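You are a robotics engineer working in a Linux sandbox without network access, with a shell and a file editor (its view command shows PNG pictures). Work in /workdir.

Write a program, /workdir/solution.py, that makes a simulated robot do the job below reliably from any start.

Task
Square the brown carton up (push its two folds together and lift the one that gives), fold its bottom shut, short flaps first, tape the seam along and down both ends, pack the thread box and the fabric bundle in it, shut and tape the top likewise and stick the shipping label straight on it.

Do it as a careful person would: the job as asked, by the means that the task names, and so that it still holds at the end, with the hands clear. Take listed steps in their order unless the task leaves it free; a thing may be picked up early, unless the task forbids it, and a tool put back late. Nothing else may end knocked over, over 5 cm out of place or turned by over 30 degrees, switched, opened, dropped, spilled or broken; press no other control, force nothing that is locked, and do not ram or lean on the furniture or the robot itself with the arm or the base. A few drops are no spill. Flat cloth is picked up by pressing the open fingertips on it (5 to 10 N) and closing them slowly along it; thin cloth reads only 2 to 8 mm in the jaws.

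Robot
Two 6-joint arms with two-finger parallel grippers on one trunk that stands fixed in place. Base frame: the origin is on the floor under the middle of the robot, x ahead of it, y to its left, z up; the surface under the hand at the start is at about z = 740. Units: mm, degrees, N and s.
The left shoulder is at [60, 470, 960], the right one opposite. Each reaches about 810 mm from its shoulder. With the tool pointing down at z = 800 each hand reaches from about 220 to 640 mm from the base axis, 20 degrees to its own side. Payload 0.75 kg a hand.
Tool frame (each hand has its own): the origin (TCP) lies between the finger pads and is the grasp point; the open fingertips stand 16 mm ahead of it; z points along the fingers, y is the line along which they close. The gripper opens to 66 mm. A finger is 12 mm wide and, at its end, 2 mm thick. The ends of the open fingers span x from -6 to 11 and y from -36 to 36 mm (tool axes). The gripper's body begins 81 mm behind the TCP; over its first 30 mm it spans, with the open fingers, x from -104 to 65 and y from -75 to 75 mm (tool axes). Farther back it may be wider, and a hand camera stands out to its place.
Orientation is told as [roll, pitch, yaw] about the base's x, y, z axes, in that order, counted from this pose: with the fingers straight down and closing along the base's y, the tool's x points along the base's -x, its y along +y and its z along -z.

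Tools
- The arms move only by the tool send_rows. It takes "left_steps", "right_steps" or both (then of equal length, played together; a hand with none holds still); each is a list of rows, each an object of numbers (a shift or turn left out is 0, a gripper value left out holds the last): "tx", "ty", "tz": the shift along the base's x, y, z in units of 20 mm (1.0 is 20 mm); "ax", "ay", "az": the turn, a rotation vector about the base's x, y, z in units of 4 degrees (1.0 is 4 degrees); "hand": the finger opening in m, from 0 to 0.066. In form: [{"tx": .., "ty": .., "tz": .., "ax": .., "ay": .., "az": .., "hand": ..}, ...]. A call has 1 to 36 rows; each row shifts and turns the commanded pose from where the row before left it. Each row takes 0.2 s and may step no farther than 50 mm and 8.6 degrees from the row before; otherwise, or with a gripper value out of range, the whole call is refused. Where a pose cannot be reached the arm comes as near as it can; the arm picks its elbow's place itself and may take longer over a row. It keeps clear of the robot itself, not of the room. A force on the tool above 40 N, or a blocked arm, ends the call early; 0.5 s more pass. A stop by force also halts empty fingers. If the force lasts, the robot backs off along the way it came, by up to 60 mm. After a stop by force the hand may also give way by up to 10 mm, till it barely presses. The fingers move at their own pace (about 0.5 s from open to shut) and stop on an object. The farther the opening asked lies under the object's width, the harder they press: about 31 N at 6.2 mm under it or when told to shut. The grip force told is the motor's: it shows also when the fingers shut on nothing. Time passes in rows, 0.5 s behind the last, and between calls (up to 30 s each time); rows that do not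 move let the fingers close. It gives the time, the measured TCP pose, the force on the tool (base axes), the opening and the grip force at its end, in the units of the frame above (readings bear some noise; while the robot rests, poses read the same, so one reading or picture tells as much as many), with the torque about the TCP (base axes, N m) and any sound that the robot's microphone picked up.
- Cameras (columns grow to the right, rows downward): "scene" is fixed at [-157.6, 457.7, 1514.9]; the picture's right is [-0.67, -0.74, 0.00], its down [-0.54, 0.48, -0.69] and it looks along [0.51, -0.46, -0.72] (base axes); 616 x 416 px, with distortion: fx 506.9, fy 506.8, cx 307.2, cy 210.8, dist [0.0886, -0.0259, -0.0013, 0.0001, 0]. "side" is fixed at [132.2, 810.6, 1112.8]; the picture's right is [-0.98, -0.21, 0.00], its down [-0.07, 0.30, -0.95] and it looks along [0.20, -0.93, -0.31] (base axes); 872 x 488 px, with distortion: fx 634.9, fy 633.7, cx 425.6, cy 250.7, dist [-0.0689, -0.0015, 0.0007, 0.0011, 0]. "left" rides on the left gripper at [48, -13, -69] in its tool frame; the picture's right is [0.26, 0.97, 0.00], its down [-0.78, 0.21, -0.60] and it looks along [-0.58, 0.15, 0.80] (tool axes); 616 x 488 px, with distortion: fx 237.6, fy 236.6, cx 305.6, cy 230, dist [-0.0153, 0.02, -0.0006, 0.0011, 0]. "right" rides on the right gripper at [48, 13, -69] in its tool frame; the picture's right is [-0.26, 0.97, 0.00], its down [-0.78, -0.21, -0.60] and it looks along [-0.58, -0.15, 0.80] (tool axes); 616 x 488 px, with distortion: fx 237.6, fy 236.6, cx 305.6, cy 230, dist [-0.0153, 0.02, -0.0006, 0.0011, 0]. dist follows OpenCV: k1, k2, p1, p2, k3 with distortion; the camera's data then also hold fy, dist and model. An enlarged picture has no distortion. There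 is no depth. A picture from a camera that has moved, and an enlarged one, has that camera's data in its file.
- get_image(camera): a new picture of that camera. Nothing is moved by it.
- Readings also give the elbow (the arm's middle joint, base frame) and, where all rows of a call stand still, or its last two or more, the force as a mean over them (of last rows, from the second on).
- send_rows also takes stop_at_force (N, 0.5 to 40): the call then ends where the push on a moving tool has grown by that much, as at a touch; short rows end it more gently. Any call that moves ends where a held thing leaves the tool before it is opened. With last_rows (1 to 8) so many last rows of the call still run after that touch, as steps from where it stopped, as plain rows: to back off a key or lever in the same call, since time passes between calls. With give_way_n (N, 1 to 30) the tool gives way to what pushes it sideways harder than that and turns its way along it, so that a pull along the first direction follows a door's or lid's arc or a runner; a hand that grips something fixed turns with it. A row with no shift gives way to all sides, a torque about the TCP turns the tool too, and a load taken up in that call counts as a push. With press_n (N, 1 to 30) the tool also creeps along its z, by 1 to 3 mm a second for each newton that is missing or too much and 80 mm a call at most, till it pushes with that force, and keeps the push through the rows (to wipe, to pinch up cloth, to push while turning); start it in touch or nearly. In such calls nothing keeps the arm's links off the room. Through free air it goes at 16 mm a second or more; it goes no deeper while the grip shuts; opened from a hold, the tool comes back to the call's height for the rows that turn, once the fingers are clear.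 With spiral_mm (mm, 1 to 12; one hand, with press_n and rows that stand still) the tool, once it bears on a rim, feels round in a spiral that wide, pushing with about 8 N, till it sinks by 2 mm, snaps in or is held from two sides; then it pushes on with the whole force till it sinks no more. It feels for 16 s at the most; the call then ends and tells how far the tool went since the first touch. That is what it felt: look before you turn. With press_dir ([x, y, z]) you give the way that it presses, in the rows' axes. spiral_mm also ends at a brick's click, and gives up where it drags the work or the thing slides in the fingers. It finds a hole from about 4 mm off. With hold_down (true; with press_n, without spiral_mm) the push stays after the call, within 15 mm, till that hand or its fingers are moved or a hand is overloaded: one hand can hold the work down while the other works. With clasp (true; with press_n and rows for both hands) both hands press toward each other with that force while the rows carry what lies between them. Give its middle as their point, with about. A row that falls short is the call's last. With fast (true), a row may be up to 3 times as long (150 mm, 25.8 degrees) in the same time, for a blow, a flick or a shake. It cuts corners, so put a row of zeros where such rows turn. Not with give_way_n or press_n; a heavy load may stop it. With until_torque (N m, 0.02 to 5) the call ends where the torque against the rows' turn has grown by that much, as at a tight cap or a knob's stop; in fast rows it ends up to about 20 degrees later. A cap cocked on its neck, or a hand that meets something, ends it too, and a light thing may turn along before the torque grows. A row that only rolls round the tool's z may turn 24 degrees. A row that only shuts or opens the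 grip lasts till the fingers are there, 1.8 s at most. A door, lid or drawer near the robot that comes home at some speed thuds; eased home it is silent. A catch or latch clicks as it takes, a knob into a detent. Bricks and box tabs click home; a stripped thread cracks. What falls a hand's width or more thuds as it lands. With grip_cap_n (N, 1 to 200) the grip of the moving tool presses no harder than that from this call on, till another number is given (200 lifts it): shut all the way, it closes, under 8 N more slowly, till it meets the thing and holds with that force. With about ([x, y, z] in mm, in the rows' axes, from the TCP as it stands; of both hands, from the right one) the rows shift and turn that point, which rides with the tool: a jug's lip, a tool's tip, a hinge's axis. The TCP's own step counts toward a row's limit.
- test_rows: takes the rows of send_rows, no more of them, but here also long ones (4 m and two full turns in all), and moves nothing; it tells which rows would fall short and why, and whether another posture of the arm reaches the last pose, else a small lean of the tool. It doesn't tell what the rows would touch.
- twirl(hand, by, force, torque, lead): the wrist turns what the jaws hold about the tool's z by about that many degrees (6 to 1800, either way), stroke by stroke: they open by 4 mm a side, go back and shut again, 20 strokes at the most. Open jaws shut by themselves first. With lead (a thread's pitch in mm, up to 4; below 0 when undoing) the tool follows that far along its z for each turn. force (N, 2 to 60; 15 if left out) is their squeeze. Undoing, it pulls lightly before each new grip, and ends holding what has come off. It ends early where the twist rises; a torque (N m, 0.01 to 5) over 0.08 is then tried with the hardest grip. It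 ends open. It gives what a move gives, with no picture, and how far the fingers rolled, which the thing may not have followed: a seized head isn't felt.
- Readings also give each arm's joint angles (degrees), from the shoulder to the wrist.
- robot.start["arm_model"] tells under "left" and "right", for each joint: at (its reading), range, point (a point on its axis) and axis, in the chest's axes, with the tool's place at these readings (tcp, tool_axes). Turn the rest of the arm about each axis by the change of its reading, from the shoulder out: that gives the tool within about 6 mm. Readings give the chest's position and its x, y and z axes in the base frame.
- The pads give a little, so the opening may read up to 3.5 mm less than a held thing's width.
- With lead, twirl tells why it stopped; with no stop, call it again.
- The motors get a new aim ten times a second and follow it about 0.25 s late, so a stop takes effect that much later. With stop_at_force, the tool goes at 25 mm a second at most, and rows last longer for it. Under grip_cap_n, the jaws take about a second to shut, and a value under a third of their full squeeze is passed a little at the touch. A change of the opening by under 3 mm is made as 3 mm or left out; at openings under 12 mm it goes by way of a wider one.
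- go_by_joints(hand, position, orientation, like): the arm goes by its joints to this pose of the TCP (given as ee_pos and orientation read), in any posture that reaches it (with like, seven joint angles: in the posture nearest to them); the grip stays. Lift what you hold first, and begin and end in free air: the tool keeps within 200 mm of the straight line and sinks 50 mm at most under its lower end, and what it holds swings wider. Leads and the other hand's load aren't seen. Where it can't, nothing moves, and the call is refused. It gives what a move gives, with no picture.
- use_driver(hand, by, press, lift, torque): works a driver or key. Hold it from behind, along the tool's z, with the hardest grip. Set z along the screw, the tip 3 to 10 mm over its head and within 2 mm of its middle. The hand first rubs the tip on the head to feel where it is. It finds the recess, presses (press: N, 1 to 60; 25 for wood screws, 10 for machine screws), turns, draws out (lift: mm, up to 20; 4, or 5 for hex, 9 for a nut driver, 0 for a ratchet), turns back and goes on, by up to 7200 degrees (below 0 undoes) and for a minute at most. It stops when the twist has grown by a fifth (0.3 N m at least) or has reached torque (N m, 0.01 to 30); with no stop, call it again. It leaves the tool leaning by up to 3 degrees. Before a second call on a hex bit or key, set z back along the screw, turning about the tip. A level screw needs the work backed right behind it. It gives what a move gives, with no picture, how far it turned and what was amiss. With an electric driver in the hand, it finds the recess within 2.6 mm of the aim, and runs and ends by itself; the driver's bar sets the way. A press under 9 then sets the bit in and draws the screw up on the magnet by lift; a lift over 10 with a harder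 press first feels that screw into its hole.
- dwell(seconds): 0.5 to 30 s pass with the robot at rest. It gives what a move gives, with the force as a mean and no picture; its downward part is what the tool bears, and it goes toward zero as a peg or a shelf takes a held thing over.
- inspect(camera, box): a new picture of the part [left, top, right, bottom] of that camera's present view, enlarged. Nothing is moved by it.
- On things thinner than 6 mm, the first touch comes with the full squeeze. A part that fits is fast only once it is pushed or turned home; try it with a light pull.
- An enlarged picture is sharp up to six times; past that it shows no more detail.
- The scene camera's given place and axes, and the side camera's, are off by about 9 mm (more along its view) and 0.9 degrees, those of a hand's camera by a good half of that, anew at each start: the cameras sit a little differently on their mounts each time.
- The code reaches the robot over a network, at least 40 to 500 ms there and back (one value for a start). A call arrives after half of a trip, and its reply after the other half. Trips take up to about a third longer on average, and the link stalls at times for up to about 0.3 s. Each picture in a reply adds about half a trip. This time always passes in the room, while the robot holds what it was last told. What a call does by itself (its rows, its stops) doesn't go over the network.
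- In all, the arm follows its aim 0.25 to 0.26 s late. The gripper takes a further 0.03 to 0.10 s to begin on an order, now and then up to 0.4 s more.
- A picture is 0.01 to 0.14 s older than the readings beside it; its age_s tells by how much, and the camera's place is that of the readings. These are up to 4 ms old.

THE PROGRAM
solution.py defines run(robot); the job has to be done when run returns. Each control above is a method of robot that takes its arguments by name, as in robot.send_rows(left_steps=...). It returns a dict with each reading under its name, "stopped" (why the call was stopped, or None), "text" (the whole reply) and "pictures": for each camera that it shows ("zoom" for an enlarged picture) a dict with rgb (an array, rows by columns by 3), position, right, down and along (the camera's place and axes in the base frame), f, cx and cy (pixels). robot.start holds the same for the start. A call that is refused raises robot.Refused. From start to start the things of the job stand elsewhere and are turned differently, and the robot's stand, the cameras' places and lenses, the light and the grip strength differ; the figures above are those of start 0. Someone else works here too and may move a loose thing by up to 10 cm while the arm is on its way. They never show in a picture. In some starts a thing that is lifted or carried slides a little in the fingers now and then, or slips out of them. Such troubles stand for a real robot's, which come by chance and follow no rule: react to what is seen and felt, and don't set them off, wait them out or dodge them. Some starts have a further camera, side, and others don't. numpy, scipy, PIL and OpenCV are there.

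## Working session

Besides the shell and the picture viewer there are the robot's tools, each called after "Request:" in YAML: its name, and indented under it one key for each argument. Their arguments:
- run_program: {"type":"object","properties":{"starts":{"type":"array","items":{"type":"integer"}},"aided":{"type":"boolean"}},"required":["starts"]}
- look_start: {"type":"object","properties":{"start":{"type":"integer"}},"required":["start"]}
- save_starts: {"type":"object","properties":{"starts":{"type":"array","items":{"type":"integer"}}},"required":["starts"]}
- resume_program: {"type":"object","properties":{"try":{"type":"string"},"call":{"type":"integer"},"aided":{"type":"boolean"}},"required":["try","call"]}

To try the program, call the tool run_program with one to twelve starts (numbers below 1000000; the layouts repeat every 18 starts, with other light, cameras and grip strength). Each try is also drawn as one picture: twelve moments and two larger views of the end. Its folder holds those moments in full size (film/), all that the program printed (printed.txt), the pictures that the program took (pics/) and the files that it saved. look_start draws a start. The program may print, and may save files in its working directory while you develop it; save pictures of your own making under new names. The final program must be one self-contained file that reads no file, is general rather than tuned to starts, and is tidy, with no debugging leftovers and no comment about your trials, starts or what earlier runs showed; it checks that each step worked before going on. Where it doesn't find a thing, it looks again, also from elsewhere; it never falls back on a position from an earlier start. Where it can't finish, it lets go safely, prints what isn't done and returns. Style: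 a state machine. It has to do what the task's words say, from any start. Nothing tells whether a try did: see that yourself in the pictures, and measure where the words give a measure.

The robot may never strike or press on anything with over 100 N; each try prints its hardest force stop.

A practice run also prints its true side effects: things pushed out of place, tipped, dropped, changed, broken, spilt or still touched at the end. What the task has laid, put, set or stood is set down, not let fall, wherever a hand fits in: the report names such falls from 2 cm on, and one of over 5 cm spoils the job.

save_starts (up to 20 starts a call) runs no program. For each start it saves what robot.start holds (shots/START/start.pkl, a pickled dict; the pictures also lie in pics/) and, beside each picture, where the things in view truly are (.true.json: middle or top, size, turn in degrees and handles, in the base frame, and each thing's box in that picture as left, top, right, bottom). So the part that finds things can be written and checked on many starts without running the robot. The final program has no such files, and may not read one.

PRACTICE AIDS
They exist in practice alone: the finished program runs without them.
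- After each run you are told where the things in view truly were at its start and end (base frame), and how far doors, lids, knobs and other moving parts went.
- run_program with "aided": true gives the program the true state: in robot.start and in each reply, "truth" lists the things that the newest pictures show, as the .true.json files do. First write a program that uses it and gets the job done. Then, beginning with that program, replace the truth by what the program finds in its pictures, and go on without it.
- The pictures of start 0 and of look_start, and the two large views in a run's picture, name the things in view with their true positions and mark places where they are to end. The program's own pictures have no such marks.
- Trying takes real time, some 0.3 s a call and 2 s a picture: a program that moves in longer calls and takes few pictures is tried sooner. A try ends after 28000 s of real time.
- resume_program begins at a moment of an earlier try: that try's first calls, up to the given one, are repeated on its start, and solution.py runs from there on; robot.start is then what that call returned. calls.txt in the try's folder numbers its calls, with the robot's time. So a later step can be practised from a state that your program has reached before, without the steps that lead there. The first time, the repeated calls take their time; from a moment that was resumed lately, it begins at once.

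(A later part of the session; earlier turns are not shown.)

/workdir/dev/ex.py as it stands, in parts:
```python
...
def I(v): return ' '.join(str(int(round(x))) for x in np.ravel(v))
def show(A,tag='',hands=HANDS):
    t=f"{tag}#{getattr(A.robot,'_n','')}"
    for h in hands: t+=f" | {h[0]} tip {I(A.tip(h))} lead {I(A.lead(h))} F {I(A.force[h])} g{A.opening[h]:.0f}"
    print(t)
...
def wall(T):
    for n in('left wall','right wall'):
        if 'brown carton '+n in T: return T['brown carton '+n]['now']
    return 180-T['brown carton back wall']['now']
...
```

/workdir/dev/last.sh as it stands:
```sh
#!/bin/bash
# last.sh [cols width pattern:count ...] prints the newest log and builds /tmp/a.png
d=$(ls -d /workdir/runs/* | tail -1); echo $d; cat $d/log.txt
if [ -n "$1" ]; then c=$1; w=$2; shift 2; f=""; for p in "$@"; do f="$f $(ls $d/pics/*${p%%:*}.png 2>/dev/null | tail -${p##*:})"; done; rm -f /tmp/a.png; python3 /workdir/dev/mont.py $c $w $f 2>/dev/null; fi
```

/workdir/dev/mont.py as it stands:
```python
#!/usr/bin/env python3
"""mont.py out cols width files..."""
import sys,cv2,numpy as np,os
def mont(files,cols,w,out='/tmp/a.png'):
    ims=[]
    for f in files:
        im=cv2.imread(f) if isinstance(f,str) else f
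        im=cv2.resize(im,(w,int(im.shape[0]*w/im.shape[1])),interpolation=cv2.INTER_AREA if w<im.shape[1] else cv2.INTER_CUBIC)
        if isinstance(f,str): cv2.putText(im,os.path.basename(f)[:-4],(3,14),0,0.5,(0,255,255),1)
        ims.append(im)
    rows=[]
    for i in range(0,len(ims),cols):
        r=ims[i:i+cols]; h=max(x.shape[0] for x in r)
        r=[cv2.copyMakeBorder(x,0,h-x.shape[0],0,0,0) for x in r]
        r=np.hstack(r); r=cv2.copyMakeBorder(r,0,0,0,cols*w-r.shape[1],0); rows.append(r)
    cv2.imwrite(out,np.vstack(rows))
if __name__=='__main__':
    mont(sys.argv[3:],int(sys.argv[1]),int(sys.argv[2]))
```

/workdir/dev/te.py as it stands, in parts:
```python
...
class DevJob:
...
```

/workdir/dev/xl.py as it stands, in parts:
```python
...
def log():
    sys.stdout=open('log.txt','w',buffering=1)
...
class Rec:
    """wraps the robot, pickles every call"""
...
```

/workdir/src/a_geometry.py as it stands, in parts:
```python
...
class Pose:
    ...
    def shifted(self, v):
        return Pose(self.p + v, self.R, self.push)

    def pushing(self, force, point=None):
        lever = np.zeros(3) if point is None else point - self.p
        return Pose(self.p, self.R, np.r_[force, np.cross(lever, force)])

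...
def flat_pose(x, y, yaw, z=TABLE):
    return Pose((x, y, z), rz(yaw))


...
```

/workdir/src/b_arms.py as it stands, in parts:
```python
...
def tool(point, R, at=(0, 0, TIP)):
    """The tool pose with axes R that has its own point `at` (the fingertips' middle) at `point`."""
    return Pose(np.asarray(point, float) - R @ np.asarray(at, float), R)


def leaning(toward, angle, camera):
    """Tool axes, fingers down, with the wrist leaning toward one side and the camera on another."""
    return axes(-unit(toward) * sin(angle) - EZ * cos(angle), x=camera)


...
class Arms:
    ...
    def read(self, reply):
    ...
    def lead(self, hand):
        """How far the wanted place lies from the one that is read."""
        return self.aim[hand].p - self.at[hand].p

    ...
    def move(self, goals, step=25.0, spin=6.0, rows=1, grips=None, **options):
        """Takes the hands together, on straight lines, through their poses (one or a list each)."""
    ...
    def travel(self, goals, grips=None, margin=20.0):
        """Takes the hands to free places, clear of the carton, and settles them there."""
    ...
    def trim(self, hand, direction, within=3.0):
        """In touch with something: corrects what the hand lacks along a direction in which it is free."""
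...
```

Request:
resume_program:
  try: "072_start43"
  call: 25
  aided: true

```text
start 43: the program ran to its end; ended at 213 s after 127 calls; force stops 3, the hardest at 40 N; side effects: none; picture: runs/074_start43/film.png
truly, at the start (base frame, mm): brown carton middle [472.0, 78.0, 742.0], turned -89.0 degrees; thread box middle [398.0, 299.0, 762.0], turned -66.0 degrees; brown carton inside top [427.0, 77.0, 818.0], turned -89.0 degrees; fabric bundle middle [520.0, -457.0, 759.0], turned -173.0 degrees; shipping label middle [639.0, 310.0, 815.0], turned -102.0 degrees; brown carton back bottom flap middle [386.0, -74.0, 751.0], turned to 0.0 degrees (shut 90.0, open 0.0); brown carton left bottom flap middle [386.0, 106.0, 748.0], turned to 0.0 degrees (shut 90.0, open 0.0); brown carton right bottom flap middle [390.0, -104.0, 744.0], turned to -0.0 degrees (shut 90.0, open 0.0); brown carton front bottom flap middle [383.0, 76.0, 742.0], turned to 0.0 degrees (shut 90.0, open 0.0); brown carton left wall middle [471.0, 108.0, 748.0], turned to 2.0 degrees (shut 90.0, open 0.0); brown carton back wall middle [474.0, -72.0, 751.0], turned to 178.0 degrees (shut 90.0, open 0.0); brown carton right wall middle [475.0, -103.0, 744.0], turned to 2.0 degrees (shut 90.0, open 0.0); brown carton left top flap middle [556.0, 109.0, 748.0], turned to 0.0 degrees (shut 90.0, open 0.0); brown carton back top flap middle [563.0, -71.0, 751.0], turned to 0.0 degrees (shut 90.0, open 0.0); brown carton right top flap middle [560.0, -101.0, 744.0], turned to -0.0 degrees (shut 90.0, open 0.0); brown carton front top flap middle [561.0, 79.0, 742.0], turned to 0.0 degrees (shut 90.0, open 0.0)
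truly, at the end (base frame, mm): brown carton middle [448.0, -39.0, 742.0], turned -101.0 degrees; thread box middle [398.0, 299.0, 762.0], turned -66.0 degrees; brown carton inside top [405.0, -31.0, 818.0], turned -101.0 degrees; fabric bundle middle [520.0, -457.0, 759.0], turned -173.0 degrees; shipping label middle [639.0, 310.0, 815.0], turned -102.0 degrees; brown carton back wall middle [420.0, -186.0, 751.0], turned to 178.0 degrees (shut 90.0, open 0.0); brown carton right wall middle [415.0, -216.0, 744.0], turned to 2.0 degrees (shut 90.0, open 0.0); brown carton left wall middle [454.0, -9.0, 748.0], turned to 2.0 degrees (shut 90.0, open 0.0); brown carton back top flap middle [508.0, -203.0, 751.0], turned to 0.0 degrees (shut 90.0, open 0.0); brown carton back bottom flap middle [333.0, -170.0, 751.0], turned to 0.0 degrees (shut 90.0, open 0.0); brown carton front top flap middle [536.0, -55.0, 742.0], turned to 0.2 degrees (shut 90.0, open 0.0); brown carton right top flap middle [498.0, -232.0, 744.0], turned to 0.1 degrees (shut 90.0, open 0.0); brown carton left bottom flap middle [371.0, 7.0, 748.0], turned to -0.3 degrees (shut 90.0, open 0.0); brown carton front bottom flap middle [361.0, -22.0, 742.0], turned to 0.5 degrees (shut 90.0, open 0.0); brown carton right bottom flap middle [331.0, -200.0, 745.0], turned to 0.3 degrees (shut 90.0, open 0.0); brown carton left top flap middle [538.0, -25.0, 748.0], turned to 0.0 degrees (shut 90.0, open 0.0)
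truly, parts that move: brown carton back bottom flap turns from 90 (shut) to 0 (open) degrees: 0 at the start, 0 to 0 on the way, 0 at the end; brown carton left bottom flap turns from 90 (shut) to 0 (open) degrees: 0 at the start, -0.3 to 0 on the way, -0.3 at the end; brown carton right bottom flap turns from 90 (shut) to 0 (open) degrees: -0 at the start, -0 to 0.5 on the way, 0.3 at the end; brown carton front bottom flap turns from 90 (shut) to 0 (open) degrees: 0 at the start, 0 to 0.9 on the way, 0.5 at the end; brown carton left wall turns from 90 (shut) to 0 (open) degrees: 2 at the start, 2 to 7 on the way, 2 at the end; brown carton back wall turns from 90 (shut) to 0 (open) degrees: 178 at the start, 173 to 178 on the way, 178 at the end; brown carton right wall turns from 90 (shut) to 0 (open) degrees: 2 at the start, 2 to 7 on the way, 2 at the end; brown carton left top flap turns from 90 (shut) to 0 (open) degrees: 0 at the start, 0 to 0 on the way, 0 at the end
```

```bash
cd /workdir; dev/last.sh 2 700 zoom:2
```

```text
/workdir/runs/074_start43
aim restored 0.8
-- L18 ['30', '34']
down#3 | l tip 429 142 740 lead 1 -2 -3 F -15 12 17 g55 | r tip 435 -253 740 lead 1 1 -4 F -6 -3 17 g55
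in#4 | l tip 429 143 740 lead 1 -3 0 F -5 10 21 g56 | r tip 438 -234 741 lead -2 4 0 F -6 -15 8 g56
  !! 7 ['stopped in row 3 (left hand): the force on the tool passed its limit at 40 N (the readings']
 9:2.0(F-2,z753,lz739.8) 13:2.0(F-2,z753,lz739.9)
   at 437 19 -2
-- L24 ['29', '34']
down#16 | l tip 442 139 740 lead -1 -2 -2 F -15 12 16 g55 | r tip 427 -256 740 lead 0 2 -4 F -2 -3 16 g55
in#17 | l tip 442 140 740 lead -1 -2 0 F -10 14 19 g56 | r tip 431 -236 741 lead -2 4 -1 F -10 -18 10 g56
 9:2.0(F-5,z753,lz739.8) 13:2.0(F-9,z753,lz739.8) 17:2.0(F-18,z753,lz739.9) 22:2.0(F-26,z754,lz740.0) 28:2.0(F-31,z754,lz740.6)
   at 442 19 -4
-- L-18 ['27', '33']
down#34 | l tip 450 137 742 lead 0 0 -4 F -2 5 15 g55 | r tip 423 -256 741 lead 0 3 -4 F -6 -4 18 g55
in#35 | l tip 450 138 742 lead 0 0 0 F 0 6 16 g56 | r tip 425 -233 741 lead 0 1 0 F -11 -15 9 g56
 9:2.0(F-9,z753,lz741.6) 13:2.0(F-11,z754,lz741.3) 17:2.0(F-17,z755,lz741.4) 22:7.0(F-19,z755,lz741.4)
   at 449 22 -6
-- L-24 ['26', '33']
down#51 | l tip 462 141 742 lead 0 -2 -5 F -9 7 17 g55 | r tip 420 -251 740 lead 0 2 -4 F -7 -6 16 g56
in#52 | l tip 461 142 742 lead 1 -2 0 F -4 8 17 g56 | r tip 423 -227 741 lead 0 -1 0 F -9 -12 6 g56
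 9:2.0(F-11,z752,lz742.3) 13:2.0(F-15,z753,lz742.2) 17:2.0(F-19,z753,lz742.4) 22:2.0(F-23,z754,lz742.4) 28:2.0(F-29,z754,lz742.6)
   at 454 25 -9
-- L-18 g7 ['24', '8']
down#71 | l tip 477 143 741 lead -5 -1 -4 F -8 5 5 g56 | r tip 401 -240 746 lead 0 1 -6 F -11 -3 29 g20
  !! 72 ['stopped in row 4 (right hand): the force on the tool passed its limit at 40 N (the reading']
in#72 | l tip 477 143 742 lead 0 0 0 F -3 3 3 g56 | r tip 401 -239 746 lead 0 0 0 F 1 4 8 g20
 9:2.0(F-2,z770,lz741.8) 13:2.0(F-1,z774,lz742.0) 17:2.0(F2,z778,lz742.1) 22:2.0(F0,z781,lz742.7) 28:2.0(F2,z786,lz743.1)
   at 447 -10 -8
-- L-18 g9 ['22', '5']
down#90 | l tip 463 107 742 lead 0 1 -4 F -1 1 14 g55 | r tip 396 -273 746 lead 3 -2 -6 F -15 -4 24 g20
  !! 91 ['stopped in row 4 (right hand): the force on the tool passed its limit at 40 N (the reading']
in#91 | l tip 463 107 742 lead 0 0 0 F -3 3 3 g56 | r tip 397 -273 746 lead 0 0 0 F -5 1 9 g20
 9:2.0(F-1,z769,lz742.3) 13:2.0(F-1,z771,lz742.8) 17:2.0(F1,z774,lz742.5) 22:2.0(F0,z777,lz745.2) 28:2.0(F-2,z780,lz748.5)
   at 443 -39 -8
-- L-18 g11 ['19', '7']
down#111 | l tip 460 79 741 lead -1 0 -4 F 0 1 12 g55 | r tip 398 -301 746 lead -2 -4 -4 F -15 -9 21 g20
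in#112 | l tip 459 80 742 lead 0 -1 0 F 3 1 11 g56 | r tip 399 -280 746 lead -1 -2 -1 F -9 -12 8 g19
 9:2.0(F-14,z758,lz741.4) 13:2.0(F-17,z758,lz741.2) 17:2.0(F-21,z760,lz741.3) 22:2.0(F-26,z760,lz741.1) 28:6.9(F-30,z760,lz741.2)
   at 448 -39 -11
```

View /tmp/a.png

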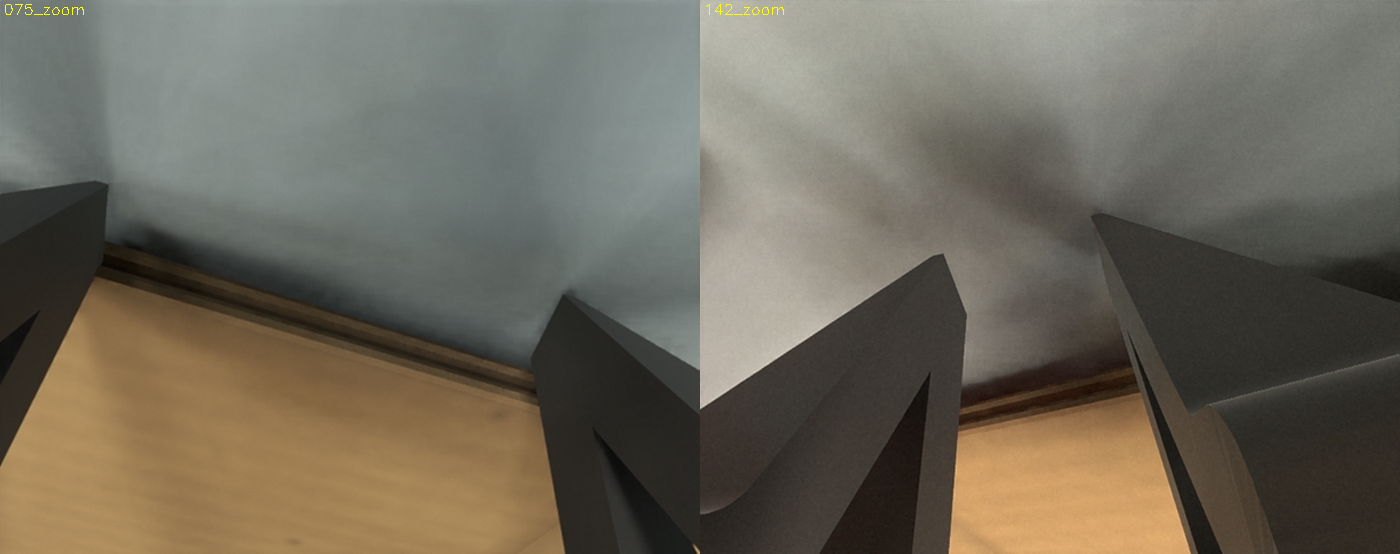

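```bash
cd /workdir
cat > solution.py <<'E'
exec(open('/workdir/dev/ex.py').read())
def run(robot):
    log(); robot=Rec(robot); job=DevJob(robot); A=job.arms; E=job.eyes
    def W():
        T=E.T(('right',)); 
        try: return wall(T),T
        except Exception: T=E.T(('scene','left')); return wall(T),T
    L=flat_pose(432,21,1); y=L.R[:,1]
    l=L@tool((0,LEFT_FOLD+8,0),leaning(EY,20,-EY),(6,0,TIP)).shifted(12*sin(20)*EZ)
    r=L@tool((0,RIGHT_FOLD,0),leaning(-EY,18,-EY),(-6,0,TIP)).shifted(12*sin(18)*EZ)
    A.obstacle=(L,vec(127,260,12))
    A.travel({'left':l.shifted(25*EZ),'right':r.shifted(-12*y+25*EZ)},grips={'left':56,'right':56})
    A.move({'left':l.shifted(-3*EZ).pushing(-2*EZ),'right':r.shifted(-12*y-3*EZ).pushing(-2*EZ)},step=8); show(A,'down')
    l=l.shifted((-3-min(0,A.lead('left')[2]))*EZ); r=r.shifted((-3-A.lead('right')[2])*EZ); z0=A.tip('right')[2]
    for hover in(5,7,3,9,5,7,3,1):
        A.move({'left':l.pushing(-6*EZ),'right':r.shifted(-8*y+(hover+6)*EZ)},step=8); A.move({'right':r.shifted(-6*y+hover*EZ)},step=4); z1=A.tip('right')[2]
        A.trim('right',EZ,1.0); z2=A.tip('right')[2]
        p=r.shifted(10*y+hover*EZ)
        A.move({'left':l.pushing(-3*y-6*EZ),'right':[p,p.pushing(5*y)]} if 0 else {'right':[p,p.pushing(5*y)]},step=5); z3=A.tip('right')[2]
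        out=f'hover {hover}: {z1-z0:.1f} {z2-z0:.1f} {z3-z0:.1f} leady {A.lead("right")@y:.0f} |'
        p=p.shifted(-max(0,A.lead('right')@y)*y)
        for f in(9,13,17,22):
            ok=A.move({'left':l.pushing(-0.6*f*y-6*EZ),'right':p.shifted(11*EZ).pushing(f*y)},rows=3)
            w,T=W(); out+=f' {f}:{w:.1f}(F{I(A.force["right"][1])},z{I(A.tip("right")[2])},lF{I(np.linalg.norm(A.force["left"]))})'
            if w>3.5 or not ok: break
        print(out)
        A.move({'left':l.pushing(-6*EZ),'right':p.shifted(3*EZ)},rows=3); A.move({'right':p.shifted(-16*y+3*EZ)})
E
```

```text
(no output)
```

Request:
resume_program:
  try: "072_start43"
  call: 25
  aided: true

```text
start 43: the program ran to its end; ended at 126 s after 102 calls; force stops 0; side effects: none; picture: runs/075_start43/film.png
truly, at the start (base frame, mm): brown carton middle [472.0, 78.0, 742.0], turned -89.0 degrees; thread box middle [398.0, 299.0, 762.0], turned -66.0 degrees; brown carton inside top [427.0, 77.0, 818.0], turned -89.0 degrees; fabric bundle middle [520.0, -457.0, 759.0], turned -173.0 degrees; shipping label middle [639.0, 310.0, 815.0], turned -102.0 degrees; brown carton back bottom flap middle [386.0, -74.0, 751.0], turned to 0.0 degrees (shut 90.0, open 0.0); brown carton left bottom flap middle [386.0, 106.0, 748.0], turned to 0.0 degrees (shut 90.0, open 0.0); brown carton right bottom flap middle [390.0, -104.0, 744.0], turned to -0.0 degrees (shut 90.0, open 0.0); brown carton front bottom flap middle [383.0, 76.0, 742.0], turned to 0.0 degrees (shut 90.0, open 0.0); brown carton left wall middle [471.0, 108.0, 748.0], turned to 2.0 degrees (shut 90.0, open 0.0); brown carton back wall middle [474.0, -72.0, 751.0], turned to 178.0 degrees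 (shut 90.0, open 0.0); brown carton right wall middle [475.0, -103.0, 744.0], turned to 2.0 degrees (shut 90.0, open 0.0); brown carton left top flap middle [556.0, 109.0, 748.0], turned to 0.0 degrees (shut 90.0, open 0.0); brown carton back top flap middle [563.0, -71.0, 751.0], turned to 0.0 degrees (shut 90.0, open 0.0); brown carton right top flap middle [560.0, -101.0, 744.0], turned to -0.0 degrees (shut 90.0, open 0.0); brown carton front top flap middle [561.0, 79.0, 742.0], turned to 0.0 degrees (shut 90.0, open 0.0)
truly, at the end (base frame, mm): brown carton middle [443.0, 27.0, 742.0], turned -86.0 degrees; thread box middle [398.0, 299.0, 762.0], turned -66.0 degrees; brown carton inside top [399.0, 24.0, 818.0], turned -86.0 degrees; fabric bundle middle [520.0, -457.0, 759.0], turned -173.0 degrees; shipping label middle [639.0, 310.0, 815.0], turned -102.0 degrees; brown carton left wall middle [441.0, 57.0, 748.0], turned to 2.0 degrees (shut 90.0, open 0.0); brown carton right wall middle [455.0, -153.0, 744.0], turned to 2.0 degrees (shut 90.0, open 0.0); brown carton right bottom flap middle [370.0, -158.0, 744.0], turned to 0.0 degrees (shut 90.0, open 0.0); brown carton left bottom flap middle [356.0, 52.0, 748.0], turned to 0.0 degrees (shut 90.0, open 0.0); brown carton left top flap middle [526.0, 63.0, 748.0], turned to -0.1 degrees (shut 90.0, open 0.0); brown carton back wall middle [453.0, -122.0, 751.0], turned to 178.0 degrees (shut 90.0, open 0.0); brown carton front bottom flap middle [355.0, 21.0, 742.0], turned to 0.1 degrees (shut 90.0, open 0.0); brown carton back bottom flap middle [364.0, -128.0, 751.0], turned to 0.0 degrees (shut 90.0, open 0.0); brown carton right top flap middle [540.0, -147.0, 745.0], turned to 0.4 degrees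 (shut 90.0, open 0.0); brown carton front top flap middle [532.0, 33.0, 742.0], turned to 0.5 degrees (shut 90.0, open 0.0); brown carton back top flap middle [542.0, -116.0, 751.0], turned to 0.0 degrees (shut 90.0, open 0.0)
truly, parts that move: brown carton back bottom flap turns from 90 (shut) to 0 (open) degrees: 0 at the start, 0 to 0 on the way, 0 at the end; brown carton left bottom flap turns from 90 (shut) to 0 (open) degrees: 0 at the start, 0 to 0 on the way, 0 at the end; brown carton right bottom flap turns from 90 (shut) to 0 (open) degrees: -0 at the start, -0 to 0.1 on the way, 0 at the end; brown carton front bottom flap turns from 90 (shut) to 0 (open) degrees: 0 at the start, 0 to 0.1 on the way, 0.1 at the end; brown carton left wall turns from 90 (shut) to 0 (open) degrees: 2 at the start, 2 to 6.6 on the way, 2 at the end; brown carton back wall turns from 90 (shut) to 0 (open) degrees: 178 at the start, 173.4 to 178 on the way, 178 at the end; brown carton right wall turns from 90 (shut) to 0 (open) degrees: 2 at the start, 2 to 6.6 on the way, 2 at the end; brown carton left top flap turns from 90 (shut) to 0 (open) degrees: 0 at the start, -0.1 to 0 on the way, -0.1 at the end
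```

```bash
cd /workdir; dev/last.sh
```

```text
/workdir/runs/075_start43
aim restored 0.8
down#2 | l tip 429 144 740 lead 1 -2 -1 F -6 2 8 g56 | r tip 434 -255 743 lead 3 1 -4 F -5 -4 12 g55
hover 5: 8.6 5.0 4.8 leady -5 | 9:2.0(F0,z760,lF19) 13:2.0(F2,z764,lF8) 17:2.0(F3,z766,lF5) 22:2.0(F0,z767,lF6)
hover 7: 6.6 6.6 8.9 leady -8 | 9:2.0(F0,z763,lF10) 13:2.0(F-1,z766,lF11) 17:2.0(F-2,z767,lF14) 22:2.0(F0,z769,lF6)
hover 3: 2.9 2.9 2.9 leady 1 | 9:2.0(F-9,z757,lF10) 13:6.6(F-13,z757,lF11)
hover 9: 7.5 7.5 12.9 leady -8 | 9:2.0(F0,z769,lF9) 13:2.0(F2,z771,lF9) 17:2.0(F-2,z773,lF11) 22:2.0(F0,z774,lF7)
hover 5: 7.5 4.7 4.9 leady 1 | 9:2.0(F-1,z762,lF9) 13:2.0(F1,z764,lF9) 17:2.0(F-1,z765,lF10) 22:2.0(F-1,z767,lF5)
hover 7: 7.0 7.0 8.4 leady -7 | 9:2.0(F3,z765,lF10) 13:2.0(F2,z768,lF12) 17:2.0(F2,z770,lF14) 22:2.0(F0,z771,lF8)
hover 3: 3.0 3.0 3.7 leady -1 | 9:2.0(F-8,z758,lF9) 13:2.2(F-11,z758,lF16) 17:6.6(F-15,z759,lF17)
hover 1: 1.2 1.2 1.8 leady -2 | 9:2.0(F-8,z756,lF10) 13:3.4(F-11,z756,lF10) 17:6.4(F-18,z757,lF16)
```

```bash
cd /workdir
cat runs/072_start68/log.txt | cut -c1-170; cat runs/072_start68/calls.txt | tail -9 | cut -c1-150; ls runs/072_start68/film; python3 dev/mont.py 2 700 $(ls runs/072_start68/film/*.png | tail -4)
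```

```text
== place_flat # 0 t 0
   T tube 379 52 yaw 15 wall 2
pressed#16 | l tip 367 92 748 lead 1 -1 1 F -2 1 7 g0 | r tip 430 -131 750 lead -2 0 -1 F -2 -2 12 g0
dragged#17 | l tip 427 59 747 lead 3 -1 1 F -11 9 8 g0 | r tip 435 -173 750 lead -5 1 -1 F 12 4 0 g0
== place_flat # 18 t 24
   T tube 430 16 yaw 1 wall 2
== snap_open # 25 t 29
   T tube 430 16 yaw 1 wall 2
down#34 | l tip 427 145 739 lead 1 -2 -1 F -4 5 8 g56 | r tip 436 -258 741 lead -1 -3 -2 F 4 4 10 g55
in#35 | l tip 430 131 739 lead -2 -3 -1 F 8 6 -5 g56 | r tip 435 -254 739 lead -1 7 1 F -4 -17 15 g56
snap#36 | l tip 429 134 740 lead 0 -3 -1 F 11 1 -5 g56 | r tip 435 -236 805 lead 0 -4 -2 F -1 -12 -4 g55
70#38 | l tip 426 135 739 lead 2 -3 -1 F 2 6 8 g56 | r tip 430 -150 879 lead 3 -5 -2 F -10 -12 0 g56
== square_up # 40 t 59
   T tube 427 15 yaw 1 wall 23
under#50 | l tip 425 141 740 lead 0 0 -1 F -3 2 9 g56 | r tip 434 -210 798 lead -1 0 0 F 2 1 4 g66
86#51 | l tip 429 34 739 lead -2 -2 -3 F 7 2 -4 g56 | r tip 442 -179 892 lead -10 13 -7 F -12 -26 20 g66
  !! 52 ['stopped in row 5 (left hand): the force on the tool passed its limit at 40 N (the readings']
left gone#52 | l tip 416 74 743 lead 0 0 0 F -3 6 2 g56 | r tip 432 -167 873 lead 0 0 0 F 0 -2 -1 g66
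  !! 53 ['stopped in row 24 (right hand): the force on the tool passed its limit at 40 N (the readin']
TROUBLE the walls do not bend#53 | l tip 441 96 742 lead 0 0 0 F 4 1 -2 g56 | r tip 439 -90 874 lead 0 0 0 F 8 5 4 g66
49 74.9 s send_rows
50 76.2 s send_rows
51 81.7 s send_rows
52 83.3 s send_rows
53 88.8 s send_rows
54 89.1 s inspect
55 89.4 s get_image
56 89.8 s get_image
57 90.2 s get_image
00_0s.png
01_5s.png
02_12s.png
03_22s.png
04_29s.png
05_31s.png
06_40s.png
07_57s.png
08_65s.png
09_74s.png
10_89s.png
11_90s.png
```

View /tmp/a.png

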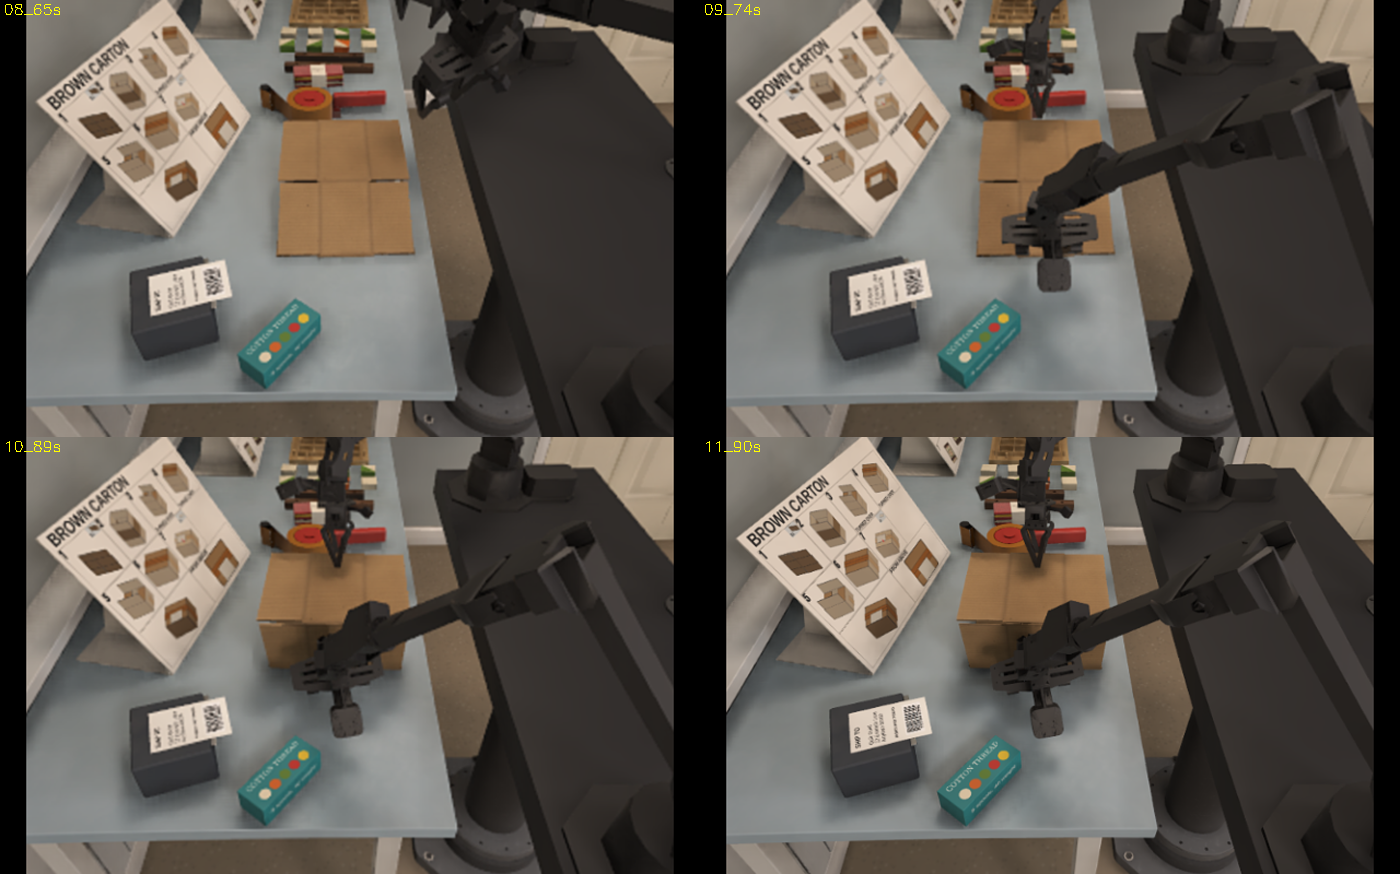

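```bash
cd /workdir && ls && wc -l src/*.py dev/*.py
```

```text
dev
pics
runs
shots
solution.py
src
start0
tl.py
  133 src/a_geometry.py
  280 src/b_arms.py
   22 src/c_things.py
    5 src/d_view.py
  141 src/f_open.py
  121 src/g_shut.py
  161 src/h_tape.py
  117 src/i_pack.py
   80 src/j_label.py
   71 dev/ex.py
   74 dev/fit0.py
   35 dev/fit1.py
   16 dev/fr.py
   23 dev/gx.py
   37 dev/hand.py
   36 dev/kin.py
   18 dev/mont.py
   15 dev/obst.py
   98 dev/te.py
  138 dev/xl.py
 1621 total
```

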